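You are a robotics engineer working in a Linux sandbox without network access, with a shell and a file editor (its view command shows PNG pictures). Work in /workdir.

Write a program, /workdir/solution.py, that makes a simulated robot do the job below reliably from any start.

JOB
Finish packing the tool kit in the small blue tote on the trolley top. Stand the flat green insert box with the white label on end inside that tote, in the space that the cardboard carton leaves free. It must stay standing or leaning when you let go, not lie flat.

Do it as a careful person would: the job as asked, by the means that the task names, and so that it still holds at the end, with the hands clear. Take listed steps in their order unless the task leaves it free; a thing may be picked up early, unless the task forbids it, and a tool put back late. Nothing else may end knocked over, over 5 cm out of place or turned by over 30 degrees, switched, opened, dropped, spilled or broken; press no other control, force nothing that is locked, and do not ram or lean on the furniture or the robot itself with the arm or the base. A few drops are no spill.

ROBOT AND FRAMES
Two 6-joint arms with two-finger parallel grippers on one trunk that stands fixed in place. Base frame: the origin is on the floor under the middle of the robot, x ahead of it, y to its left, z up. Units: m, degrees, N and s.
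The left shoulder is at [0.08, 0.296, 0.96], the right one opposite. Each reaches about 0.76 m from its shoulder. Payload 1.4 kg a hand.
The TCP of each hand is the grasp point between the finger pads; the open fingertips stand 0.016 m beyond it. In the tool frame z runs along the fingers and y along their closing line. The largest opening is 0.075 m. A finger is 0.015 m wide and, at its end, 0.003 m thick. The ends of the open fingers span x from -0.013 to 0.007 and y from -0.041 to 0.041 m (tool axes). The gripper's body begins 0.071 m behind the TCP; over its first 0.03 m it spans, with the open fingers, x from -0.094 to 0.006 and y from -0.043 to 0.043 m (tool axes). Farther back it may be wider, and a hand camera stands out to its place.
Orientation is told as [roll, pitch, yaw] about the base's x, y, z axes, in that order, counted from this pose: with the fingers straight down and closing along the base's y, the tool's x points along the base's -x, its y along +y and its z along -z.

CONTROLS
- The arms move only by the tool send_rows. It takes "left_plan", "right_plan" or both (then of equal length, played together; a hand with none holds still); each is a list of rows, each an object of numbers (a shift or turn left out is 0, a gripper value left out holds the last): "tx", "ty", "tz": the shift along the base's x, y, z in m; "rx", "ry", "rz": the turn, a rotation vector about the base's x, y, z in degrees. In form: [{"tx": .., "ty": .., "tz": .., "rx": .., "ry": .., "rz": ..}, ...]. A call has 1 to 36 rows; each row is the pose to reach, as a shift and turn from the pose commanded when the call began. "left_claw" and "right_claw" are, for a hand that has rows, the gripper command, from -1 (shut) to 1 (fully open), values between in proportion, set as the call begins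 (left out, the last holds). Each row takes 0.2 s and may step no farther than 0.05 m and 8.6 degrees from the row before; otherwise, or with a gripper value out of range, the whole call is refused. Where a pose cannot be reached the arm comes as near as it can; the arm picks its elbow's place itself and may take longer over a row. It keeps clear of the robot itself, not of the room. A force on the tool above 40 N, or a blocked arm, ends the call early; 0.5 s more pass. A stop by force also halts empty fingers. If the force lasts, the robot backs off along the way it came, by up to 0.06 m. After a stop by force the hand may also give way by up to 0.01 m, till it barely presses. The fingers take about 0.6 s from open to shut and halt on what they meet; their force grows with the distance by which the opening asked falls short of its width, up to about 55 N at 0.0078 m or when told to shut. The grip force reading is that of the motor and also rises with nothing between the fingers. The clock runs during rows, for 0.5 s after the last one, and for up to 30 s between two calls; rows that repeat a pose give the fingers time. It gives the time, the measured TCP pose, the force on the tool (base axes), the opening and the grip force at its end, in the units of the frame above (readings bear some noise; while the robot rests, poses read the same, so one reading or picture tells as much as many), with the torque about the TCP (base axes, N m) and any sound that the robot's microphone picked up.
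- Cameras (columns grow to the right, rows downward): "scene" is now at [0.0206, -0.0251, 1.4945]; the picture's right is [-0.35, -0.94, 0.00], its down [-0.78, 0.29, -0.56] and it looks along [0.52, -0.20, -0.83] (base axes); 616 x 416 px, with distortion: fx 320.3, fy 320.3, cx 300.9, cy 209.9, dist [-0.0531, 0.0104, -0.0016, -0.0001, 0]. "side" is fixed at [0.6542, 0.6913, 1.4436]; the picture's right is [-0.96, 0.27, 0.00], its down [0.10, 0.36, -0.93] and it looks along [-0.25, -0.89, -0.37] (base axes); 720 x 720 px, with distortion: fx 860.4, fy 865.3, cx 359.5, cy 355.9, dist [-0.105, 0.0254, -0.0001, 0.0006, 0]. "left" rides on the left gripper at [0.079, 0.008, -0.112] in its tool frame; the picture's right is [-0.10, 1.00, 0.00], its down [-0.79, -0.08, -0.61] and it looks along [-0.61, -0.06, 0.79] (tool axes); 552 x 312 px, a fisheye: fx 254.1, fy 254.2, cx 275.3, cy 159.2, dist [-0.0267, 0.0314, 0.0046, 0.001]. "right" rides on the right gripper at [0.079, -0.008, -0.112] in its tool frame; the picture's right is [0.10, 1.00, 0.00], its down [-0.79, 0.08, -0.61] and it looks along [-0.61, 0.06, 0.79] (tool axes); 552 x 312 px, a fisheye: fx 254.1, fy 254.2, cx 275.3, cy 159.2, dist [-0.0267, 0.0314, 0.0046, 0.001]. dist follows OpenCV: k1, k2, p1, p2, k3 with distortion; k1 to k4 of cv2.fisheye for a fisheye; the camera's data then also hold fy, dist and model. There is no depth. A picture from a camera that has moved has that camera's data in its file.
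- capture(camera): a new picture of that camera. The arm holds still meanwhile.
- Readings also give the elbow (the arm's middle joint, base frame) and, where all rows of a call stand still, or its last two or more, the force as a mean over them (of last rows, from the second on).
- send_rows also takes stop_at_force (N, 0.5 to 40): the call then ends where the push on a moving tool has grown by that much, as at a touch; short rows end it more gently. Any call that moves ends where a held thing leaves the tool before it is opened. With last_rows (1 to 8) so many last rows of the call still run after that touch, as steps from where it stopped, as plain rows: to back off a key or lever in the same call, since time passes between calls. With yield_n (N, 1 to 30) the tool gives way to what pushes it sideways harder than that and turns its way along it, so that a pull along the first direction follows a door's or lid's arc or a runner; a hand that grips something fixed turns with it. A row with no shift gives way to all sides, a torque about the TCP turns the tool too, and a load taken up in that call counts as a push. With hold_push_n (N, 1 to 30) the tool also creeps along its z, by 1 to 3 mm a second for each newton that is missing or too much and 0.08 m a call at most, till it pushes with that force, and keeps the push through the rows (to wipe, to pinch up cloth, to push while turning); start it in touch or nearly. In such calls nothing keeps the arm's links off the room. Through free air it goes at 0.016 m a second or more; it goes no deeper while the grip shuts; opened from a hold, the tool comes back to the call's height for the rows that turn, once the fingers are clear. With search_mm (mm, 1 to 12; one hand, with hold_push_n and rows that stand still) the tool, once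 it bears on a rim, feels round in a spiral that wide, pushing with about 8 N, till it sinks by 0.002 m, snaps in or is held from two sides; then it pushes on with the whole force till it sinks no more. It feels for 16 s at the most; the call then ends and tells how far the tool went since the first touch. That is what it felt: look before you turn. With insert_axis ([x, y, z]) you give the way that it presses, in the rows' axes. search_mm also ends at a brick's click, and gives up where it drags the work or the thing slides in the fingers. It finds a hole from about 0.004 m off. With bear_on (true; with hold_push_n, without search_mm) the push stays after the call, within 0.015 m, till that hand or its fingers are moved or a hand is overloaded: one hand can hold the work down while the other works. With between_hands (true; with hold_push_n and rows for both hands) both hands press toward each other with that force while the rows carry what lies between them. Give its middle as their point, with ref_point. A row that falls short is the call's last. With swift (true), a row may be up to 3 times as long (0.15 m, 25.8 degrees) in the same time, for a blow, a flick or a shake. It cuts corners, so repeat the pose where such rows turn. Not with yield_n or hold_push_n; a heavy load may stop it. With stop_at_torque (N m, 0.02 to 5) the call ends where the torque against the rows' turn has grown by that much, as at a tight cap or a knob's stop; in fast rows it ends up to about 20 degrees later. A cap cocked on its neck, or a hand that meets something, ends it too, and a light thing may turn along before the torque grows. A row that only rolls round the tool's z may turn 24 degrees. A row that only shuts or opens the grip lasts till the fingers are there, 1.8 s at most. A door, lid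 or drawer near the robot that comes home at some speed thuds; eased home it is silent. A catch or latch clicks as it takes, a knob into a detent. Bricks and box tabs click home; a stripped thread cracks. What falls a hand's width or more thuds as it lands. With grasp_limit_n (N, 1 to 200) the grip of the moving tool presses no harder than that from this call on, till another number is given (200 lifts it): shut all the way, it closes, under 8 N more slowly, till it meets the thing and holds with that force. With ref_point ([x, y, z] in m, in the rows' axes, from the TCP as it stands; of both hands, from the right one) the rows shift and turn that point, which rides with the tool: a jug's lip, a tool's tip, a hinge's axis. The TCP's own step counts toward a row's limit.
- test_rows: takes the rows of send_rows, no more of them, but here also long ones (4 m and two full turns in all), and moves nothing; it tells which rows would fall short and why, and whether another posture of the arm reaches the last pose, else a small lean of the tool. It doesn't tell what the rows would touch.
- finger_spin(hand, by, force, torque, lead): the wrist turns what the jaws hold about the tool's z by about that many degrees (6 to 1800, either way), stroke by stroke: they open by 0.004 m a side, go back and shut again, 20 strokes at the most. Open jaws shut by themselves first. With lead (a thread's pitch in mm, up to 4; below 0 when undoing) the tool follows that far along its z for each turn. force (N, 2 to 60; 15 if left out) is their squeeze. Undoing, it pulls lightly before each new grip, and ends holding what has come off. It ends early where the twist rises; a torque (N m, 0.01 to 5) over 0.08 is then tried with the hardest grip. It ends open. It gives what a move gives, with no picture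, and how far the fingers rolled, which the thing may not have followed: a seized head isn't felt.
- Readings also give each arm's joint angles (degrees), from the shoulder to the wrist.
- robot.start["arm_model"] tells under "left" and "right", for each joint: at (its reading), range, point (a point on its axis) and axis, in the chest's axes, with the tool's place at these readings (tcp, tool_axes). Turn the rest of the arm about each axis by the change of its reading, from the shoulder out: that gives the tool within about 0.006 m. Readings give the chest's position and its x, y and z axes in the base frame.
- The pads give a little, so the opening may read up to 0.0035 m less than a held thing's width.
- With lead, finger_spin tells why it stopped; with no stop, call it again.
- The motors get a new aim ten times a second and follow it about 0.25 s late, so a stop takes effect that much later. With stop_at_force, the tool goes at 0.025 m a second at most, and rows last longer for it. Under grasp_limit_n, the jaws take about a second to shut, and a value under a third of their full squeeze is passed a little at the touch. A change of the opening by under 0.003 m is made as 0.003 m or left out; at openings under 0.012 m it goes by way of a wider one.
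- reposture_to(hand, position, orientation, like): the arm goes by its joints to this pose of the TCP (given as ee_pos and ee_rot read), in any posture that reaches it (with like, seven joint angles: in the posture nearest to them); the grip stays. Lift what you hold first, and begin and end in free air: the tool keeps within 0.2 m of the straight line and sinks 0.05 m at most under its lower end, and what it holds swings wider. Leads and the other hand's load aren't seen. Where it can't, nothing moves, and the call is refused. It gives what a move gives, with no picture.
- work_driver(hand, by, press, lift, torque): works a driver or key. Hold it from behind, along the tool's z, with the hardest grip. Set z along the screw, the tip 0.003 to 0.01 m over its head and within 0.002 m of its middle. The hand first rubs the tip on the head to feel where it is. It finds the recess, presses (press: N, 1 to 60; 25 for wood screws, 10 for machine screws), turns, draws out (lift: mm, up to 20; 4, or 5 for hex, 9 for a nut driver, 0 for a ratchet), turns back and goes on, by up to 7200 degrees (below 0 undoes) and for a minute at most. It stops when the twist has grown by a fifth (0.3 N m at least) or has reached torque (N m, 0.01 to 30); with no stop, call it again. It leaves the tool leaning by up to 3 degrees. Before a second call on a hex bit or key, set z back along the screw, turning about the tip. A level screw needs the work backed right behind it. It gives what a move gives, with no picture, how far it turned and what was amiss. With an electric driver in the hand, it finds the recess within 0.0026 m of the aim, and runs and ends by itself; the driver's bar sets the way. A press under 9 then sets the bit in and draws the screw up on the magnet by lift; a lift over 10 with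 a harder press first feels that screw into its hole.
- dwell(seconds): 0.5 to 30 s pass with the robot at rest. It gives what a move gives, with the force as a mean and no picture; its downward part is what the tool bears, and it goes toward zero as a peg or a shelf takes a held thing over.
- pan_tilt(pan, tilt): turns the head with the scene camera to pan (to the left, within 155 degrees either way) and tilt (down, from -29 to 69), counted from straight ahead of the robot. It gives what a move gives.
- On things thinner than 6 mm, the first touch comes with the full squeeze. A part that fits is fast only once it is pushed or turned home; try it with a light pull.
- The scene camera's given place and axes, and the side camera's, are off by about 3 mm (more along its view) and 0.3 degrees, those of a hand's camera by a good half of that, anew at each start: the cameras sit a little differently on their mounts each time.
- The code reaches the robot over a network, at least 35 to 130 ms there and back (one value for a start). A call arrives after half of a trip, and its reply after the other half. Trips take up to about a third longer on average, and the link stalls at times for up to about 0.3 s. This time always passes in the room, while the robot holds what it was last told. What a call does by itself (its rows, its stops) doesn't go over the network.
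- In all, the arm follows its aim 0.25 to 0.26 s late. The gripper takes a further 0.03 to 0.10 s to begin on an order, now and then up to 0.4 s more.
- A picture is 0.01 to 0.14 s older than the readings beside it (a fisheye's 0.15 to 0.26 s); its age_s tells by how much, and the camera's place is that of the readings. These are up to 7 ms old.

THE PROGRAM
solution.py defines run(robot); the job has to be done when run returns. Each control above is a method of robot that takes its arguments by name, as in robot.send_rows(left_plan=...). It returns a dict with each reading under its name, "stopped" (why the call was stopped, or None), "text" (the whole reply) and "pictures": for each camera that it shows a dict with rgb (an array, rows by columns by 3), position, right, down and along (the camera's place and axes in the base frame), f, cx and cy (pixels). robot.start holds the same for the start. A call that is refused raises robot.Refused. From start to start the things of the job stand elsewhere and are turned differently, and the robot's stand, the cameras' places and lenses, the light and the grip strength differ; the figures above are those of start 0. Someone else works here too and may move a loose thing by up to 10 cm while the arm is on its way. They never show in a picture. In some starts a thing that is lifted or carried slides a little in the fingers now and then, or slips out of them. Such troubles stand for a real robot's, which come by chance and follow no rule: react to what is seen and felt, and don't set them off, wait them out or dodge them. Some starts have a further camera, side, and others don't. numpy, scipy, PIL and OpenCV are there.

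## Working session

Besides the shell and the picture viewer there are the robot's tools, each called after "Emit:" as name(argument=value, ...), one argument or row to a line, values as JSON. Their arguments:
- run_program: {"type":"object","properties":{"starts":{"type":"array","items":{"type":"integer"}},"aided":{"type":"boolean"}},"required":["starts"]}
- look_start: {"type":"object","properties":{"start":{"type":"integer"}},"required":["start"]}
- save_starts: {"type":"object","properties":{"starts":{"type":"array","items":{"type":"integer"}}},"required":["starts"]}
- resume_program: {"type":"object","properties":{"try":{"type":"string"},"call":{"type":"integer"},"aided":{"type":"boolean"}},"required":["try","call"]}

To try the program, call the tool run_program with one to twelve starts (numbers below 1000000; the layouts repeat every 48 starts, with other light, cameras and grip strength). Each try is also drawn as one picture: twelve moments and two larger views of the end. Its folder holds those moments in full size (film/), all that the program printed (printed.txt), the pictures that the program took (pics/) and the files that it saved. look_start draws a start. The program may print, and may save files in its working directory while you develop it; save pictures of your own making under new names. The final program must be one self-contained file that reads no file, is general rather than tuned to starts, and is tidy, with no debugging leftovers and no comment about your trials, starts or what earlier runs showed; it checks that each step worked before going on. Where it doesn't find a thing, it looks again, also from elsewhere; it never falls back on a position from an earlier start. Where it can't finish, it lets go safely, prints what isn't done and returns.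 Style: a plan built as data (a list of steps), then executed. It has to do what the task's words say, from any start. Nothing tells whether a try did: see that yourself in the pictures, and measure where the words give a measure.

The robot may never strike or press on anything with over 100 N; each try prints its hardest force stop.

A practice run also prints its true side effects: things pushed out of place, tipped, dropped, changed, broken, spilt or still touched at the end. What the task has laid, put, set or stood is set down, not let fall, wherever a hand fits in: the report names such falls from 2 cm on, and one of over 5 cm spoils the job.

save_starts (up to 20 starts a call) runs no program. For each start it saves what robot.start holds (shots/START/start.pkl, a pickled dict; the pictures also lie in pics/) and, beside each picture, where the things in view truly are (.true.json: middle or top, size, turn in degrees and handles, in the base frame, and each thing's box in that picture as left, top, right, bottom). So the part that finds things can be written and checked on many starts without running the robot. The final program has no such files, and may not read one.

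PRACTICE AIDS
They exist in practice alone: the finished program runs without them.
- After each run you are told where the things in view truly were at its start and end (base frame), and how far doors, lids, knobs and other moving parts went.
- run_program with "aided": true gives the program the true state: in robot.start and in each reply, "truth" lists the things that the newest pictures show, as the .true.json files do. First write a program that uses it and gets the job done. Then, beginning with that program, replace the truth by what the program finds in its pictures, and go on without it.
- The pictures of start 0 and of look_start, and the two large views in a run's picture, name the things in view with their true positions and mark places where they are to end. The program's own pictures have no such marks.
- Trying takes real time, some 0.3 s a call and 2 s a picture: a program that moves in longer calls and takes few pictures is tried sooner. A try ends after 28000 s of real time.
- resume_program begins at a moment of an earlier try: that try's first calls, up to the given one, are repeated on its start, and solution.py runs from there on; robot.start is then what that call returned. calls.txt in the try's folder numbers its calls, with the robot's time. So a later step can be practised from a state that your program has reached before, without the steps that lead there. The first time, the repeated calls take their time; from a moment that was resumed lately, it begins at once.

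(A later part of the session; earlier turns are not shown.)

Emit:
run_program(
  starts=[0,1,2,3,4,5,6,7,8,9],
  aided=true,
)

```text
start 0: the program ran to its end; ended at 412 s after 334 calls; force stops 0; side effects: none; picture: runs/011_start0/film.png
truly, at the start (base frame, m): carbide insert box middle [0.477, -0.297, 0.906], turned 14.0 degrees; small parts tote middle [0.55, -0.031, 0.95], turned -90.0 degrees; circlips carton middle [0.55, -0.086, 0.925], turned -90.0 degrees; hand tap middle [0.429, -0.148, 0.526], turned 60.0 degrees; flange nut middle [0.43, 0.135, 0.528], turned -90.0 degrees; ring gauge middle [0.45, 0.335, 0.528], turned -90.0 degrees; steel bush middle [0.5, -0.255, 0.54], turned -90.0 degrees; hand tap middle [0.498, 0.203, 0.524], turned 40.0 degrees
truly, at the end (base frame, m): carbide insert box middle [0.429, -0.223, 0.906], turned 71.0 degrees; small parts tote middle [0.55, -0.031, 0.95], turned -90.0 degrees; circlips carton middle [0.55, -0.086, 0.925], turned -90.0 degrees; flange nut middle [0.43, 0.135, 0.528], turned -90.0 degrees; ring gauge middle [0.45, 0.335, 0.528], turned -90.0 degrees; hand tap middle [0.498, 0.203, 0.524], turned 40.0 degrees; steel bush middle [0.5, -0.255, 0.54], turned -90.0 degrees; hand tap middle [0.428, -0.148, 0.526], turned 60.0 degrees
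   4 MOVE carry [ 0.482  -0.294   0.9065] 15.453 [-0.0028  0.      0.0115] [ 0.1736  0.     -0.9848] [ 0.42 -0.22]
   21 MOVE stand [ 0.4193 -0.2264  0.9065] 70.79 [-0.0362  0.      0.0126] [ 0.3256 -0.     -0.9455] False
Trouble: could not tip it upright over the tote: the box cannot be stood from this grip
   45 MOVE stand [ 0.4354 -0.2226  0.9065] 71.163 [-0.0362  0.      0.0126] [ 0.3256 -0.     -0.9455] False
Trouble: could not tip it upright over the tote: the box cannot be stood from this grip
   78 MOVE stand [ 0.4334 -0.2212  0.9065] 73.015 [-0.0362  0.      0.0126] [ 0.3256 -0.     -0.9455] False
Trouble: could not tip it upright over the tote: the box cannot be stood from this grip
   103 MOVE stand [ 0.43   -0.2227  0.9065] 72.31 [-0.0362  0.      0.0126] [ 0.3256 -0.     -0.9455] False
Trouble: could not tip it upright over the tote: the box cannot be stood from this grip
   134 MOVE stand [ 0.4325 -0.2191  0.9065] 71.187 [-0.0362  0.      0.0126] [ 0.3256 -0.     -0.9455] False
Trouble: could not tip it upright over the tote: the box cannot be stood from this grip
   159 MOVE stand [ 0.432  -0.2198  0.9065] 71.886 [-0.0362  0.      0.0126] [ 0.3256 -0.     -0.9455] False
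Trouble: could not tip it upright over the tote: the box cannot be stood from this grip
   188 MOVE stand [ 0.4323 -0.2214  0.9065] 71.866 [-0.0362  0.      0.0126] [ 0.3256 -0.     -0.9455] False
Trouble: could not tip it upright over the tote: the box cannot be stood from this grip
   217 MOVE stand [ 0.4341 -0.2214  0.9065] 74.566 [-0.0362  0.      0.0126] [ 0.3256 -0.     -0.9455] False
Trouble: could not tip it upright over the tote: the box cannot be stood from this grip
   247 MOVE stand [ 0.4333 -0.2197  0.9065] 71.353 [-0.0362  0.      0.0126] [ 0.3256 -0.     -0.9455] False
Trouble: could not tip it upright over the tote: the box cannot be stood from this grip
   277 MOVE stand [ 0.4297 -0.2202  0.9065] 72.484 [-0.0362  0.      0.0126] [ 0.3256 -0.     -0.9455] False
Trouble: could not tip it upright over the tote: the box cannot be stood from this grip
   308 MOVE stand [ 0.4325 -0.2212  0.9065] 72.243 [-0.0362  0.      0.0126] [ 0.3256 -0.     -0.9455] False
Trouble: could not tip it upright over the tote: the box cannot be stood from this grip
Not done.

start 1: the program ran to its end; ended at 426 s after 402 calls; force stops 0; side effects: none; picture: runs/011_start1/film.png
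truly, at the start (base frame, m): carbide insert box middle [0.607, -0.263, 0.906], turned 176.0 degrees; small parts tote middle [0.5, -0.081, 0.95], turned -90.0 degrees; drawing middle [0.712, 0.26, 0.9], its own corners [[0.542, 0.197, 0.9], [0.829, 0.121, 0.901], [0.882, 0.324, 0.9], [0.595, 0.4, 0.899]], 100% lying open; circlips carton middle [0.5, -0.136, 0.925], turned -90.0 degrees
truly, at the end (base frame, m): carbide insert box middle [0.373, -0.293, 0.906], turned -119.0 degrees; small parts tote middle [0.5, -0.081, 0.95], turned -90.0 degrees; circlips carton middle [0.5, -0.136, 0.925], turned -90.0 degrees; drawing middle [0.713, 0.261, 0.901], its own corners [[0.543, 0.198, 0.902], [0.829, 0.122, 0.901], [0.883, 0.325, 0.9], [0.595, 0.4, 0.9]], 100% lying open
   3 MOVE carry [ 0.6143 -0.2648  0.9065] 176.04 [ 0.0103 -0.      0.0113] [-0.6428  0.     -0.766 ] [ 0.37 -0.22]
Trouble: could not find it with the hand's camera: the box is not where it was
   13 MOVE carry [ 0.5966 -0.3552  0.9065] -1.751 [-0.008   0.      0.0119] [ 0.5    0.    -0.866] [ 0.37  -0.295]
   31 MOVE stand [ 0.3727 -0.2986  0.9065] 62.062 [-0.0362  0.      0.0126] [ 0.3256 -0.     -0.9455] False
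Trouble: could not tip it upright over the tote: the box cannot be stood from this grip
   70 MOVE stand [ 0.375  -0.2937  0.9065] 61.727 [-0.0362  0.      0.0126] [ 0.3256 -0.     -0.9455] False
Trouble: could not tip it upright over the tote: the box cannot be stood from this grip
   106 MOVE stand [ 0.38   -0.2962  0.9065] 61.257 [-0.0362  0.      0.0126] [ 0.3256 -0.     -0.9455] False
Trouble: could not tip it upright over the tote: the box cannot be stood from this grip
   144 MOVE stand [ 0.3786 -0.2943  0.9065] 58.594 [-0.0362  0.      0.0126] [ 0.3256 -0.     -0.9455] False
Trouble: could not tip it upright over the tote: the box cannot be stood from this grip
   181 MOVE stand [ 0.3763 -0.2944  0.9065] 61.793 [-0.0362  0.      0.0126] [ 0.3256 -0.     -0.9455] False
Trouble: could not tip it upright over the tote: the box cannot be stood from this grip
   218 MOVE stand [ 0.3766 -0.2936  0.9065] 58.729 [-0.0362  0.      0.0126] [ 0.3256 -0.     -0.9455] False
Trouble: could not tip it upright over the tote: the box cannot be stood from this grip
   256 MOVE stand [ 0.3771 -0.2952  0.9065] 60.892 [-0.0362  0.      0.0126] [ 0.3256 -0.     -0.9455] False
Trouble: could not tip it upright over the tote: the box cannot be stood from this grip
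   292 MOVE stand [ 0.3774 -0.2955  0.9065] 61.132 [-0.0362  0.      0.0126] [ 0.3256 -0.     -0.9455] False
Trouble: could not tip it upright over the tote: the box cannot be stood from this grip
   329 MOVE stand [ 0.3771 -0.2951  0.9065] 61.648 [-0.0362  0.      0.0126] [ 0.3256 -0.     -0.9455] False
Trouble: could not tip it upright over the tote: the box cannot be stood from this grip
   367 MOVE stand [ 0.3711 -0.2924  0.9065] 61.578 [-0.0362  0.      0.0126] [ 0.3256 -0.     -0.9455] False
Trouble: could not tip it upright over the tote: the box cannot be stood from this grip
Not done.

start 2: the program crashed; ended at 242 s after 169 calls; force stops 0; side effects: none; picture: runs/011_start2/film.png
truly, at the start (base frame, m): carbide insert box middle [0.585, -0.386, 0.906], turned 178.0 degrees; small parts tote middle [0.6, -0.031, 0.95], turned -90.0 degrees; circlips carton middle [0.6, -0.086, 0.925], turned -90.0 degrees; ring gauge middle [0.5, 0.335, 0.528], turned -90.0 degrees; steel bush middle [0.55, -0.255, 0.54], turned -90.0 degrees; hand tap middle [0.479, -0.148, 0.526], turned 60.0 degrees; flange nut middle [0.48, 0.135, 0.528], turned -90.0 degrees; hand tap middle [0.548, 0.203, 0.524], turned 40.0 degrees
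truly, at the end (base frame, m): carbide insert box middle [0.648, 0.004, 0.953], turned 2.0 degrees; small parts tote middle [0.6, -0.031, 0.95], turned -90.0 degrees; ring gauge middle [0.5, 0.335, 0.528], turned -90.0 degrees; flange nut middle [0.48, 0.135, 0.528], turned -90.0 degrees; hand tap middle [0.548, 0.203, 0.524], turned 40.0 degrees
   4 MOVE carry [ 0.5896 -0.3907  0.9065] -2.424 [-0.008   0.      0.0119] [ 0.5    0.    -0.866] [ 0.47 -0.27]
Trouble: could not bring the fingers down: the box is not where it was
   16 MOVE carry [ 0.6401 -0.3184  0.9065] -1.495 [-0.0103  0.      0.0113] [ 0.6428  0.     -0.766 ] [ 0.47 -0.27]
   35 MOVE stand [ 0.4681 -0.2675  0.9065] 121.383 [0.0346 0.     0.0121] [-0.225   0.     -0.9744] False
Trouble: could not lower it further: the box has turned in the fingers
   72 MOVE stand [ 0.471  -0.2709  0.9065] 121.195 [0.0346 0.     0.0121] [-0.225   0.     -0.9744] False
Trouble: could not lower it further: the box has turned in the fingers
   102 MOVE stand [ 0.4734 -0.2677  0.9065] 121.992 [0.0346 0.     0.0121] [-0.225   0.     -0.9744] False
Trouble: could not lower it further: the box has turned in the fingers
   142 MOVE stand [ 0.4731 -0.2687  0.9065] 120.904 [0.0346 0.     0.0121] [-0.225   0.     -0.9744] False
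Traceback (most recent call last):
  File "solution.py", line 1034, in run
    try: real_run(robot)
         ~~~~~~~~^^^^^^^
  File "solution.py", line 995, in run
    if not execute(job, LOOKING_PLAN) or job.done:
           ~~~~~~~^^^^^^^^^^^^^^^^^^^
  File "solution.py", line 983, in execute
    action(job, *arguments)
    ~~~~~~^^^^^^^^^^^^^^^^^
  File "solution.py", line 776, in survey
    if self.stand and shows_label(picture, tote @ self.stand):
       ^^^^^^^^^^
ValueError: The truth value of an array with more than one element is ambiguous. Use a.any() or a.all()

start 3: the program crashed; ended at 66 s after 48 calls; force stops 0; side effects: none; picture: runs/011_start3/film.png
truly, at the start (base frame, m): carbide insert box middle [0.488, -0.259, 0.906], turned 130.0 degrees; small parts tote middle [0.5, -0.031, 0.95], turned -90.0 degrees; circlips carton middle [0.5, -0.086, 0.925], turned -90.0 degrees; twist drill middle [0.806, -0.185, 0.94], turned -104.0 degrees; gauge case middle [0.8, -0.15, 0.917], turned -90.0 degrees
truly, at the end (base frame, m): carbide insert box middle [0.546, 0.008, 0.953], turned 0.0 degrees; small parts tote middle [0.5, -0.031, 0.95], turned -90.0 degrees; circlips carton middle [0.5, -0.086, 0.925], turned -90.0 degrees
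   3 MOVE carry [ 0.4909 -0.2577  0.9065] 130.037 [ 0.0055 -0.      0.0119] [-0.342   0.     -0.9397] [ 0.395 -0.295]
   STOP 15 stopped in row 7 (right hand): the held thing left the tool; the commanded pose is now the measured one
Trouble: could not carry the box to a free place: the box is not in the fingers
   23 MOVE stand [ 0.4355 -0.2733  0.9065] 125.752 [0.0362 0.     0.0126] [-0.3256  0.     -0.9455] False
Traceback (most recent call last):
  File "solution.py", line 1034, in run
    try: real_run(robot)
         ~~~~~~~~^^^^^^^
  File "solution.py", line 995, in run
    if not execute(job, LOOKING_PLAN) or job.done:
           ~~~~~~~^^^^^^^^^^^^^^^^^^^
  File "solution.py", line 983, in execute
    action(job, *arguments)
    ~~~~~~^^^^^^^^^^^^^^^^^
  File "solution.py", line 776, in survey
    if self.stand and shows_label(picture, tote @ self.stand):
       ^^^^^^^^^^
ValueError: The truth value of an array with more than one element is ambiguous. Use a.any() or a.all()

start 4: the program crashed; ended at 73 s after 64 calls; force stops 0; side effects: carbide insert box is still touched; picture: runs/011_start4/film.png
truly, at the start (base frame, m): carbide insert box middle [0.48, -0.365, 0.906], turned 34.0 degrees; small parts tote middle [0.5, -0.081, 0.95], turned -90.0 degrees; drawing middle [0.712, 0.26, 0.9], its own corners [[0.542, 0.197, 0.9], [0.829, 0.121, 0.901], [0.882, 0.324, 0.9], [0.595, 0.4, 0.899]], 100% lying open; circlips carton middle [0.5, -0.136, 0.925], turned -90.0 degrees
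truly, at the end (base frame, m): carbide insert box middle [0.272, -0.318, 1.159], turned -9.0 degrees; small parts tote middle [0.5, -0.081, 0.95], turned -90.0 degrees; circlips carton middle [0.5, -0.136, 0.925], turned -90.0 degrees; drawing middle [0.712, 0.26, 0.9], its own corners [[0.542, 0.197, 0.9], [0.829, 0.121, 0.901], [0.882, 0.324, 0.9], [0.595, 0.4, 0.899]], 100% lying open
   3 MOVE carry [ 0.4845 -0.3634  0.9065] 34.214 [-0.0055  0.      0.0119] [ 0.342   0.     -0.9397] [ 0.37  -0.295]
   24 MOVE stand [ 0.3716 -0.295   0.9065] 58.203 [-0.0362  0.      0.0126] [ 0.3256 -0.     -0.9455] False
Trouble: could not find it with the hand's camera: the box is not where it was
   34 MOVE carry [ 0.3881 -0.2183  0.9065] 57.179 [-0.008   0.      0.0119] [ 0.5    0.    -0.866] [ 0.37  -0.295]
Trouble: could not carry the box to a free place: no free way for the arm
Trouble: could not carry the box to a free place: no free way for the arm
Traceback (most recent call last):
  File "solution.py", line 1034, in run
    try: real_run(robot)
         ~~~~~~~~^^^^^^^
  File "solution.py", line 997, in run
    move = choose_move(job.room, job.box)
  File "solution.py", line 734, in choose_move
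    raise Trouble("the box lies out of reach")
<run_path>.Trouble: the box lies out of reach

start 5: the program ran to its end; ended at 358 s after 279 calls; force stops 0; side effects: none; picture: runs/011_start5/film.png
truly, at the start (base frame, m): carbide insert box middle [0.626, -0.259, 0.906], turned -104.0 degrees; small parts tote middle [0.55, -0.031, 0.95], turned -90.0 degrees; circlips carton middle [0.55, -0.086, 0.925], turned -90.0 degrees; hand tap middle [0.429, -0.148, 0.526], turned 60.0 degrees; flange nut middle [0.43, 0.135, 0.528], turned -90.0 degrees; ring gauge middle [0.45, 0.335, 0.528], turned -90.0 degrees; steel bush middle [0.5, -0.255, 0.54], turned -90.0 degrees; hand tap middle [0.498, 0.203, 0.524], turned 40.0 degrees
truly, at the end (base frame, m): carbide insert box middle [0.422, -0.216, 0.906], turned -105.0 degrees; small parts tote middle [0.55, -0.031, 0.95], turned -90.0 degrees; circlips carton middle [0.55, -0.086, 0.925], turned -90.0 degrees; flange nut middle [0.43, 0.135, 0.528], turned -90.0 degrees; ring gauge middle [0.45, 0.335, 0.528], turned -90.0 degrees; hand tap middle [0.498, 0.203, 0.524], turned 40.0 degrees; steel bush middle [0.5, -0.255, 0.54], turned -90.0 degrees; hand tap middle [0.429, -0.148, 0.526], turned 60.0 degrees
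   4 MOVE carry [ 0.6249 -0.2593  0.9065] 77.34 [-0.0092  0.0047  0.0146] [ 0.5766 -0.2951 -0.7618] [ 0.42 -0.22]
Trouble: could not bring the fingers down: the box is not where it was
   19 MOVE carry [ 0.625  -0.2592  0.9065] 77.796 [-0.0092  0.0047  0.0146] [ 0.5766 -0.2951 -0.7618] [ 0.42 -0.22]
Trouble: could not lift it: the box has turned in the fingers
   43 MOVE stand [ 0.5669 -0.2827  0.9065] 62.106 [-0.0362  0.      0.0126] [ 0.3256 -0.     -0.9455] False
Trouble: could not tip it upright over the tote: the box cannot be stood from this grip
   66 MOVE stand [ 0.421  -0.2216  0.9065] 75.344 [-0.0362  0.      0.0126] [ 0.3256 -0.     -0.9455] False
Trouble: could not tip it upright over the tote: the box cannot be stood from this grip
   88 MOVE stand [ 0.4221 -0.2209  0.9065] 77.781 [-0.0362  0.      0.0126] [ 0.3256 -0.     -0.9455] False
Trouble: could not tip it upright over the tote: the box cannot be stood from this grip
   113 MOVE stand [ 0.4218 -0.2191  0.9065] 74.877 [-0.0362  0.      0.0126] [ 0.3256 -0.     -0.9455] False
Trouble: could not tip it upright over the tote: the box cannot be stood from this grip
   135 MOVE stand [ 0.4207 -0.2188  0.9065] 75.736 [-0.0362  0.      0.0126] [ 0.3256 -0.     -0.9455] False
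Trouble: could not tip it upright over the tote: the box cannot be stood from this grip
   157 MOVE stand [ 0.424  -0.2206  0.9065] 76.048 [-0.0362  0.      0.0126] [ 0.3256 -0.     -0.9455] False
Trouble: could not tip it upright over the tote: the box cannot be stood from this grip
   182 MOVE stand [ 0.4216 -0.219   0.9065] 74.827 [-0.0362  0.      0.0126] [ 0.3256 -0.     -0.9455] False
Trouble: could not tip it upright over the tote: the box cannot be stood from this grip
   207 MOVE stand [ 0.4217 -0.2194  0.9065] 74.366 [-0.0362  0.      0.0126] [ 0.3256 -0.     -0.9455] False
Trouble: could not tip it upright over the tote: the box cannot be stood from this grip
   232 MOVE stand [ 0.4219 -0.219   0.9065] 75.088 [-0.0362  0.      0.0126] [ 0.3256 -0.     -0.9455] False
Trouble: could not tip it upright over the tote: the box cannot be stood from this grip
   257 MOVE stand [ 0.4218 -0.2194  0.9065] 74.548 [-0.0362  0.      0.0126] [ 0.3256 -0.     -0.9455] False
Trouble: could not tip it upright over the tote: the box cannot be stood from this grip
Not done.

start 6: the program crashed; ended at 186 s after 138 calls; force stops 0; side effects: none; picture: runs/011_start6/film.png
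truly, at the start (base frame, m): carbide insert box middle [0.593, -0.221, 0.906], turned 143.0 degrees; small parts tote middle [0.55, -0.031, 0.95], turned -90.0 degrees; circlips carton middle [0.55, -0.086, 0.925], turned -90.0 degrees; hand tap middle [0.429, -0.148, 0.526], turned 60.0 degrees; flange nut middle [0.43, 0.135, 0.528], turned -90.0 degrees; ring gauge middle [0.45, 0.335, 0.528], turned -90.0 degrees; steel bush middle [0.5, -0.255, 0.54], turned -90.0 degrees; hand tap middle [0.498, 0.203, 0.524], turned 40.0 degrees
truly, at the end (base frame, m): carbide insert box middle [0.597, 0.013, 0.953], turned 0.0 degrees; small parts tote middle [0.55, -0.031, 0.95], turned -90.0 degrees; flange nut middle [0.43, 0.135, 0.528], turned -90.0 degrees; ring gauge middle [0.45, 0.335, 0.528], turned -90.0 degrees; hand tap middle [0.498, 0.203, 0.524], turned 40.0 degrees; circlips carton middle [0.55, -0.086, 0.925], turned -90.0 degrees
   4 MOVE carry [ 0.6018 -0.2192  0.9065] 144.521 [-0.0229  0.0018  0.0113] [-0.633  -0.1116 -0.766 ] [ 0.445 -0.27 ]
Trouble: could not bring the fingers down: the box is not where it was
   16 MOVE carry [ 0.6084 -0.2891  0.9065] 140.963 [ 0.0103 -0.      0.0113] [-0.6428  0.     -0.766 ] [ 0.445 -0.27 ]
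Trouble: could not lift it: the box has turned in the fingers
   41 MOVE carry [ 0.5806 -0.2947  0.9065] 130.214 [ 0.0103 -0.      0.0113] [-0.6428  0.     -0.766 ] [ 0.445 -0.27 ]
   62 MOVE stand [ 0.4503 -0.269   0.9065] 116.22 [0.0362 0.     0.0126] [-0.3256  0.     -0.9455] False
   STOP 77 stopped in row 4 (right hand): the held thing left the tool; the commanded pose is now the measured one
Trouble: could not tip it upright over the tote: stopped in row 4 (right hand): the held thing left the tool; the commanded pose is now the measured one
   85 MOVE stand [ 0.4496 -0.2639  0.9065] 114.399 [0.0362 0.     0.0126] [-0.3256  0.     -0.9455] False
Trouble: could not tip it upright over the tote: the box has turned in the fingers
   108 MOVE stand [ 0.4291 -0.287   0.9065] 116.288 [0.0362 0.     0.0126] [-0.3256  0.     -0.9455] False
Traceback (most recent call last):
  File "solution.py", line 1034, in run
    try: real_run(robot)
         ~~~~~~~~^^^^^^^
  File "solution.py", line 995, in run
    if not execute(job, LOOKING_PLAN) or job.done:
           ~~~~~~~^^^^^^^^^^^^^^^^^^^
  File "solution.py", line 983, in execute
    action(job, *arguments)
    ~~~~~~^^^^^^^^^^^^^^^^^
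  File "solution.py", line 776, in survey
    if self.stand and shows_label(picture, tote @ self.stand):
       ^^^^^^^^^^
ValueError: The truth value of an array with more than one element is ambiguous. Use a.any() or a.all()

start 7: the program crashed; ended at 84 s after 66 calls; force stops 0; side effects: none; picture: runs/011_start7/film.png
truly, at the start (base frame, m): carbide insert box middle [0.482, -0.243, 0.906], turned 155.0 degrees; small parts tote middle [0.6, -0.081, 0.95], turned -90.0 degrees; circlips carton middle [0.6, -0.136, 0.925], turned -90.0 degrees; ring gauge middle [0.5, 0.285, 0.528], turned -90.0 degrees; hand tap middle [0.479, -0.198, 0.526], turned 60.0 degrees; steel bush middle [0.55, -0.305, 0.54], turned -90.0 degrees
truly, at the end (base frame, m): carbide insert box middle [0.634, -0.222, 0.906], turned -17.0 degrees; small parts tote middle [0.6, -0.081, 0.95], turned -90.0 degrees; ring gauge middle [0.5, 0.285, 0.528], turned -90.0 degrees
   4 MOVE carry [ 0.4885 -0.2502  0.9065] 155.275 [ 0.0103 -0.      0.0113] [-0.6428  0.     -0.766 ] [ 0.47 -0.27]
   29 MOVE stand [ 0.4744 -0.2705  0.9065] 120.644 [0.0362 0.     0.0126] [-0.3256  0.     -0.9455] False
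   STOP 40 stopped in row 3 (right hand): the held thing left the tool; the commanded pose is now the measured one
Trouble: could not tip it upright over the tote: stopped in row 3 (right hand): the held thing left the tool; the commanded pose is now the measured one
   48 MOVE stand [ 0.4761 -0.2674  0.9065] 115.794 [0.0362 0.     0.0126] [-0.3256  0.     -0.9455] False
   STOP 58 stopped in row 14 (right hand): the held thing left the tool; the commanded pose is now the measured one
Trouble: could not tip it upright over the tote: stopped in row 14 (right hand): the held thing left the tool; the commanded pose is now the measured one
Traceback (most recent call last):
  File "solution.py", line 1034, in run
    try: real_run(robot)
         ~~~~~~~~^^^^^^^
  File "solution.py", line 997, in run
    move = choose_move(job.room, job.box)
  File "solution.py", line 734, in choose_move
    raise Trouble("the box lies out of reach")
<run_path>.Trouble: the box lies out of reach

start 8: the program crashed; ended at 190 s after 156 calls; force stops 0; side effects: none; picture: runs/011_start8/film.png
truly, at the start (base frame, m): carbide insert box middle [0.666, -0.35, 0.906], turned 37.0 degrees; small parts tote middle [0.55, -0.081, 0.95], turned -90.0 degrees; circlips carton middle [0.55, -0.136, 0.925], turned -90.0 degrees; hand tap middle [0.429, -0.198, 0.526], turned 60.0 degrees; ring gauge middle [0.45, 0.285, 0.528], turned -90.0 degrees; steel bush middle [0.5, -0.305, 0.54], turned -90.0 degrees; flange nut middle [0.43, 0.085, 0.528], turned -90.0 degrees; hand tap middle [0.498, 0.153, 0.524], turned 40.0 degrees
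truly, at the end (base frame, m): carbide insert box middle [0.589, -0.049, 0.951], turned 180.0 degrees; small parts tote middle [0.55, -0.081, 0.95], turned -90.0 degrees; ring gauge middle [0.45, 0.285, 0.528], turned -90.0 degrees; flange nut middle [0.43, 0.085, 0.528], turned -90.0 degrees; hand tap middle [0.498, 0.153, 0.524], turned 40.0 degrees; circlips carton middle [0.55, -0.136, 0.925], turned -90.0 degrees
   4 MOVE carry [ 0.6684 -0.3449  0.9065] 36.318 [-0.0427  0.0035  0.0113] [ 0.604  -0.2198 -0.766 ] [ 0.42  -0.245]
Trouble: could not bring the fingers down: the box is not where it was
   17 MOVE carry [ 0.6685 -0.3449  0.9065] 36.489 [-0.0427  0.0035  0.0113] [ 0.604  -0.2198 -0.766 ] [ 0.42  -0.245]
Trouble: could not bring the fingers down: the box is not where it was
   30 MOVE carry [ 0.6686 -0.3448  0.9065] 36.705 [-0.0427  0.0035  0.0113] [ 0.604  -0.2198 -0.766 ] [ 0.42  -0.245]
Trouble: could not bring the fingers down: the box is not where it was
   42 MOVE carry [ 0.6684 -0.3448  0.9065] 36.531 [-0.0427  0.0035  0.0113] [ 0.604  -0.2198 -0.766 ] [ 0.42  -0.245]
Trouble: could not bring the fingers down: the box is not where it was
   55 MOVE carry [ 0.6687 -0.3448  0.9065] 36.432 [-0.0427  0.0035  0.0113] [ 0.604  -0.2198 -0.766 ] [ 0.42  -0.245]
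Trouble: could not lift it: the box has turned in the fingers
   91 MOVE carry [ 0.5742 -0.3466  0.9065] 17.369 [-0.008   0.      0.0119] [ 0.5    0.    -0.866] [ 0.42  -0.295]
   112 MOVE stand [ 0.4201 -0.2856  0.9065] 120.345 [0.0362 0.     0.0126] [-0.3256  0.     -0.9455] False
Traceback (most recent call last):
  File "solution.py", line 1034, in run
    try: real_run(robot)
         ~~~~~~~~^^^^^^^
  File "solution.py", line 995, in run
    if not execute(job, LOOKING_PLAN) or job.done:
           ~~~~~~~^^^^^^^^^^^^^^^^^^^
  File "solution.py", line 983, in execute
    action(job, *arguments)
    ~~~~~~^^^^^^^^^^^^^^^^^
  File "solution.py", line 776, in survey
    if self.stand and shows_label(picture, tote @ self.stand):
       ^^^^^^^^^^
ValueError: The truth value of an array with more than one element is ambiguous. Use a.any() or a.all()

start 9: the program crashed; ended at 25 s after 17 calls; force stops 0; side effects: none; picture: runs/011_start9/film.png
truly, at the start (base frame, m): carbide insert box middle [0.6, -0.366, 0.906], turned 48.0 degrees; small parts tote middle [0.55, -0.031, 0.95], turned -90.0 degrees; circlips carton middle [0.55, -0.086, 0.925], turned -90.0 degrees; ring gauge middle [0.45, 0.335, 0.528], turned -90.0 degrees; hand tap middle [0.429, -0.148, 0.526], turned 60.0 degrees; steel bush middle [0.5, -0.255, 0.54], turned -90.0 degrees; flange nut middle [0.43, 0.135, 0.528], turned -90.0 degrees; hand tap middle [0.498, 0.203, 0.524], turned 40.0 degrees
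truly, at the end (base frame, m): carbide insert box middle [0.687, -0.365, 0.906], turned 46.0 degrees; small parts tote middle [0.55, -0.031, 0.95], turned -90.0 degrees; ring gauge middle [0.45, 0.335, 0.528], turned -90.0 degrees; flange nut middle [0.43, 0.135, 0.528], turned -90.0 degrees; hand tap middle [0.498, 0.203, 0.524], turned 40.0 degrees; circlips carton middle [0.55, -0.086, 0.925], turned -90.0 degrees
   4 MOVE carry [ 0.6062 -0.3607  0.9065] 47.05 [0.0083 0.0035 0.0113] [ 0.604  -0.2198 -0.766 ] [ 0.42 -0.22]
Trouble: could not bring the fingers down: the box is not where it was
Traceback (most recent call last):
  File "solution.py", line 1034, in run
    try: real_run(robot)
         ~~~~~~~~^^^^^^^
  File "solution.py", line 997, in run
    move = choose_move(job.room, job.box)
  File "solution.py", line 734, in choose_move
    raise Trouble("the box lies out of reach")
<run_path>.Trouble: the box lies out of reach
```

```bash
cd /workdir; for s in 3 7; do echo == $s; grep -v -E "go over|find it|move the arm|look over" runs/011_start$s/notes.txt | cut -c1-170 | sed -E "s/ q \[.*//; s/\('tote'.*//" ; done
```

```text
== 3
      [3 scene] ('box', [0.488, -0.259, 0.906], 130.0, 0, [0.9, 0.913]) 
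   3 MOVE carry [ 0.4909 -0.2577  0.9065] 130.037 [ 0.0055 -0.      0.0119] [-0.342   0.     -0.9397] [ 0.395 -0.295]
   5 sight 0.922 [-0.0015 -0.0028  0.0001  1.7485  1.5575  0.1513]
   8 miss 0.962 [0.004  0.0018 0.0176] [-0.002  -0.0038  0.0018  2.0464  1.8011  0.0352]
   11 miss 0.959 [0.0002 0.0015 0.0001] [-0.0017 -0.0032  0.0019  1.8979  1.645   0.1129]
11 bring the fingers down: t 13.2 [0.4851, -0.2583, 0.9205] [-0.1, -17.2, -50.0] F [0.2, 0.1, 1.5] w 0.062 0.0
12 grasp the box: t 16.4 [0.4847, -0.2579, 0.9179] [-0.3, -16.9, -50.0] F [-3.3, -0.7, 0.1] w 0.0394 16.2
      [14 right] ('box', [0.484, -0.26, 0.922], 131.0, 1, [0.915, 0.929]) 
   14 held 0.525 [ 0.0002 -0.0013 -0.0024 -0.8545  3.8395 -0.3815] [0.0049 0.     0.0093]
   14 held 0.947 [-0.0025 -0.0012 -0.0014 -0.0426 -0.7393  0.0193] [0.007  0.0002 0.0098]
14 lift it: t 17.6 [0.4825, -0.258, 0.934] [-1.0, -16.5, -49.8] F [-4.0, -0.9, -2.6] w 0.0394 16.1
   STOP 15 stopped in row 7 (right hand): the held thing left the tool; the commanded pose is now the measured one
Trouble: could not carry the box to a free place: the box is not in the fingers
      [16 scene] ('box', [0.434, -0.276, 0.906], 126.0, 0, [0.9, 0.913]) 
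19 open the fingers: t 22.1 [0.4032, -0.2838, 0.9363] [-0.4, -18.3, -58.7] F [0.7, 0.7, -0.4] w 0.0543 0.1
20 back off: t 23.5 [0.398, -0.2782, 0.9802] [-1.3, -17.8, -58.4] F [-2.7, -0.7, -2.9] w 0.0543 0.0
   23 MOVE stand [ 0.4355 -0.2733  0.9065] 125.752 [0.0362 0.     0.0126] [-0.3256  0.     -0.9455] False
   25 sight 1.0 [-0.0023 -0.0051  0.0012  0.9644  1.4975 -0.6308]
   27 miss 0.971 [0.007  0.0024 0.0226] [-0.0017 -0.0071  0.0005  1.9677  0.5047 -0.9626]
   29 miss 0.973 [0.0008 0.0007 0.0004] [-0.0015 -0.0059  0.0011  2.2664 -0.0516 -0.882 ]
29 bring the fingers down: t 37.5 [0.4134, -0.251, 0.9209] [-0.6, 17.2, 124.7] F [0.4, 1.1, 1.1] w 0.0623 0.0
30 grasp the box: t 40.7 [0.4134, -0.2512, 0.9195] [-0.7, 17.2, 124.6] F [0.4, 0.9, 0.8] w 0.0394 16.0
      [32 right] ('box', [0.429, -0.277, 0.917], 126.0, 2, [0.91, 0.925]) 
   32 held 0.966 [ 0.0008  0.0006 -0.0015 -0.5448  1.0814 -0.8071] [ 0.0354 -0.0003  0.0112]
32 lift it: t 41.9 [0.41, -0.2521, 0.9312] [1.2, 16.6, 125.2] F [1.2, 2.4, -2.6] w 0.0394 16.2
   32 stand 270.0 0.011 [ 0.04  -0.036] 77.5
      [34 right] ('box', [0.499, 0.009, 1.081], 2.0, 77, [1.033, 1.13]) 
   34 held 0.97 [-0.0006 -0.0002  0.0004 -0.9603 -0.1651 -0.4451] [0.035  0.0001 0.0116]
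34 tip it upright over the tote: t 48.3 [0.4966, 0.0073, 1.1177] [0.6, -59.0, -1.9] F [3.9, 4.5, 3.9] w 0.0394 16.4
   35 check tote 0.723 [ 0.0004  0.0005 -0.      0.0005  0.0003  0.1743] (np.float64(-0.093), np.float64(-0.016999999999999932))
35 check the tote: t 48.3 [0.4966, 0.0073, 1.1177] [0.6, -59.0, -1.9] F [3.9, 4.5, 3.9] w 0.0394 16.4
   35 stand 270.0 0.009 [ 0.04  -0.039] 77.5
      [37 right] ('box', [0.515, 0.015, 1.029], 3.0, 77, [0.981, 1.077]) 
   37 held 0.97 [-0.0005 -0.0005 -0.0004 -0.6713 -0.0605 -0.1971] [0.0344 0.0008 0.0114]
   37 tote 0.868 [-0.0036 -0.004  -0.0002  0.315   0.7616 -0.3245]
37 dip its foot into the tote: t 50.5 [0.5131, 0.0129, 1.0653] [0.1, -59.0, -1.9] F [3.2, 4.7, 2.6] w 0.0394 16.3
   37 stand 270.0 0.008 [ 0.04  -0.039] 77.5
      [39 right] ('box', [0.538, 0.009, 1.003], -1.0, 80, [0.955, 1.052]) 
   39 held 0.966 [-0.0002  0.0002  0.0001 -0.025  -0.073  -0.0427] [0.0342 0.0006 0.0115]
   39 tote 0.879 [-0.0003  0.001   0.0002 -0.0195 -0.2975  0.0022]
39 lower it further: t 52.1 [0.535, 0.0065, 1.039] [1.8, -61.5, -4.0] F [-2.7, 0.2, 0.3] w 0.0394 16.7
   39 stand 270.0 0.008 [ 0.04  -0.039] 77.5
   41 down [ 0.0387 -0.039   0.005 ] 77.642
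      [42 right] ('box', [0.542, 0.008, 0.953], 0.0, 77, [0.905, 1.002]) 
42 set its foot on the floor: t 55.2 [0.5399, 0.0055, 0.9891] [1.2, -58.9, -3.5] F [-0.6, 0.4, 1.7] w 0.0394 17.0
43 let it lean on the wall: t 56.9 [0.5413, 0.0067, 0.9888] [1.9, -59.5, -4.1] F [0.0, 0.9, 0.8] w 0.0545 0.0
45 draw the hand out: t 60.1 [0.5027, 0.0074, 1.073] [0.4, -58.6, -2.9] F [2.5, 1.7, -0.7] w 0.0545 0.1
      [48 scene] ('box', [0.546, 0.008, 0.953], 0.0, 73, [0.905, 1.001]) 
== 7
      [4 scene] ('box', [0.482, -0.243, 0.906], 155.0, 0, [0.9, 0.913]) 
   4 MOVE carry [ 0.4885 -0.2502  0.9065] 155.275 [ 0.0103 -0.      0.0113] [-0.6428  0.     -0.766 ] [ 0.47 -0.27]
   6 sight 1.0 [-0.0006  0.0028 -0.0058 -0.229   3.5614 -0.6027]
   9 miss 0.91 [0.0047 0.0017 0.0156] [-0.0035  0.0035 -0.0006 -0.0292  3.9434 -0.5131]
   13 miss 0.914 [0.0018 0.0007 0.0021] [-0.0015  0.0023 -0.003  -0.315   3.0772 -0.7203]
   17 miss 0.882 [0.001  0.0013 0.001 ] [-0.0014  0.0039 -0.003  -0.4443  2.9291 -0.4992]
17 bring the fingers down: t 17.2 [0.4787, -0.2434, 0.9142] [-2.1, -37.4, -24.1] F [0.5, 0.5, 0.6] w 0.0619 0.0
18 grasp the box: t 20.4 [0.4789, -0.2436, 0.9141] [-2.0, -37.4, -24.4] F [-0.2, -0.1, 0.7] w 0.0392 16.6
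      [20 right] ('box', [0.478, -0.245, 0.917], 155.0, 2, [0.909, 0.924]) 
   20 held 0.877 [-0.001  -0.001   0.0007 -0.0038 -0.0688  0.0673] [0.0104 0.0003 0.0102]
20 lift it: t 21.6 [0.4755, -0.2449, 0.9249] [-3.2, -36.2, -23.7] F [4.5, 1.5, -2.2] w 0.0392 15.6
21 carry the box to a free place: t 23.7 [0.4649, -0.2607, 0.9396] [0.6, -40.4, -60.3] F [-5.1, -1.8, -2.3] w 0.0373 16.6
24 set it down: t 26.6 [0.467, -0.2621, 0.9219] [0.4, -40.9, -60.3] F [2.9, 3.4, 7.6] w 0.0373 16.4
25 let go: t 28.2 [0.4664, -0.2618, 0.9157] [-0.2, -40.7, -60.1] F [1.4, 1.2, 3.0] w 0.0623 0.1
26 back off: t 29.6 [0.4557, -0.2486, 0.947] [-1.9, -40.0, -59.3] F [-0.1, -0.2, -1.6] w 0.0623 0.1
      [29 scene] ('box', [0.468, -0.264, 0.906], 120.0, 0, [0.9, 0.913]) 
   29 MOVE stand [ 0.4744 -0.2705  0.9065] 120.644 [0.0362 0.     0.0126] [-0.3256  0.     -0.9455] False
   31 sight 1.0 [-0.0063  0.0049 -0.0014  0.4875  1.3228 -0.434 ]
   33 miss 0.97 [0.0027 0.0015 0.0239] [-0.0055  0.0058 -0.0014  1.0518  0.6003 -0.4942]
   36 miss 0.971 [0.0024 0.0006 0.0009] [-0.005   0.004  -0.0012  1.2963  0.0691 -0.9354]
36 bring the fingers down: t 43.6 [0.4509, -0.2329, 0.9177] [0.2, 17.8, 120.5] F [-2.7, 0.7, 1.6] w 0.0623 0.1
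37 grasp the box: t 46.7 [0.4511, -0.2331, 0.9173] [0.1, 17.7, 120.5] F [0.7, 1.1, 1.0] w 0.0396 16.6
      [39 right] ('box', [0.465, -0.265, 0.907], 121.0, 0, [0.9, 0.914]) 
   39 held 0.967 [-0.0036  0.0003  0.0088 -0.3294  1.2261  0.0237] [ 0.0375 -0.0009  0.022 ]
39 lift it: t 48.0 [0.4484, -0.2349, 0.9289] [1.7, 17.3, 121.0] F [-4.4, -1.1, -2.5] w 0.0376 10.1
   39 stand 270.0 0.01 [ 0.045 -0.039] 77.5
   STOP 40 stopped in row 3 (right hand): the held thing left the tool; the commanded pose is now the measured one
Trouble: could not tip it upright over the tote: stopped in row 3 (right hand): the held thing left the tool; the commanded pose is now the measured one
      [41 scene] ('box', [0.47, -0.261, 0.906], 116.0, 0, [0.9, 0.913]) 
44 open the fingers: t 51.2 [0.4612, -0.2294, 0.9837] [-11.4, 17.6, 111.4] F [-0.3, -0.6, -1.0] w 0.0544 0.2
45 back off: t 52.6 [0.4539, -0.2249, 1.0257] [-10.5, 17.4, 111.7] F [-0.1, -1.6, -1.6] w 0.0544 0.0
   48 MOVE stand [ 0.4761 -0.2674  0.9065] 115.794 [0.0362 0.     0.0126] [-0.3256  0.     -0.9455] False
   50 sight 1.0 [-0.0066  0.0044 -0.0002 -0.261   0.6289  0.8276]
   52 miss 0.973 [0.0027 0.0002 0.0225] [-0.0059  0.0054 -0.0006  0.9975 -0.695   0.4869]
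   54 miss 0.976 [0.0024 0.0003 0.0008] [-0.0054  0.0041 -0.0002  1.1659 -0.9061  0.1877]
54 bring the fingers down: t 67.9 [0.4534, -0.2288, 0.9184] [-0.5, 19.1, 116.7] F [2.7, 3.0, 4.5] w 0.0623 0.4
55 grasp the box: t 71.0 [0.4543, -0.2288, 0.9178] [-0.5, 19.1, 117.0] F [1.1, 0.9, 1.5] w 0.0396 16.3
      [57 right] ('box', [0.467, -0.262, 0.916], 116.0, 1, [0.909, 0.923]) 
   57 held 0.972 [-0.0001  0.0009 -0.0005 -1.0097  0.852  -0.1597] [ 0.0383 -0.0004  0.0118]
57 lift it: t 72.2 [0.4513, -0.2292, 0.9287] [1.0, 18.8, 117.5] F [-1.2, -1.5, -3.4] w 0.0396 16.2
   57 stand 270.0 0.009 [ 0.045 -0.039] 77.5
   STOP 58 stopped in row 14 (right hand): the held thing left the tool; the commanded pose is now the measured one
Trouble: could not tip it upright over the tote: stopped in row 14 (right hand): the held thing left the tool; the commanded pose is now the measured one
      [59 scene] ('box', [0.634, -0.222, 0.906], -17.0, 180, [0.9, 0.913]) 
62 open the fingers: t 77.8 [0.5144, -0.175, 1.1068] [-48.6, -13.6, 73.2] F [-0.1, -0.6, -0.8] w 0.0538 0.1
63 back off: t 79.2 [0.4953, -0.1742, 1.1474] [-48.2, -13.3, 73.2] F [-2.8, -3.2, -6.1] w 0.0538 0.0
```

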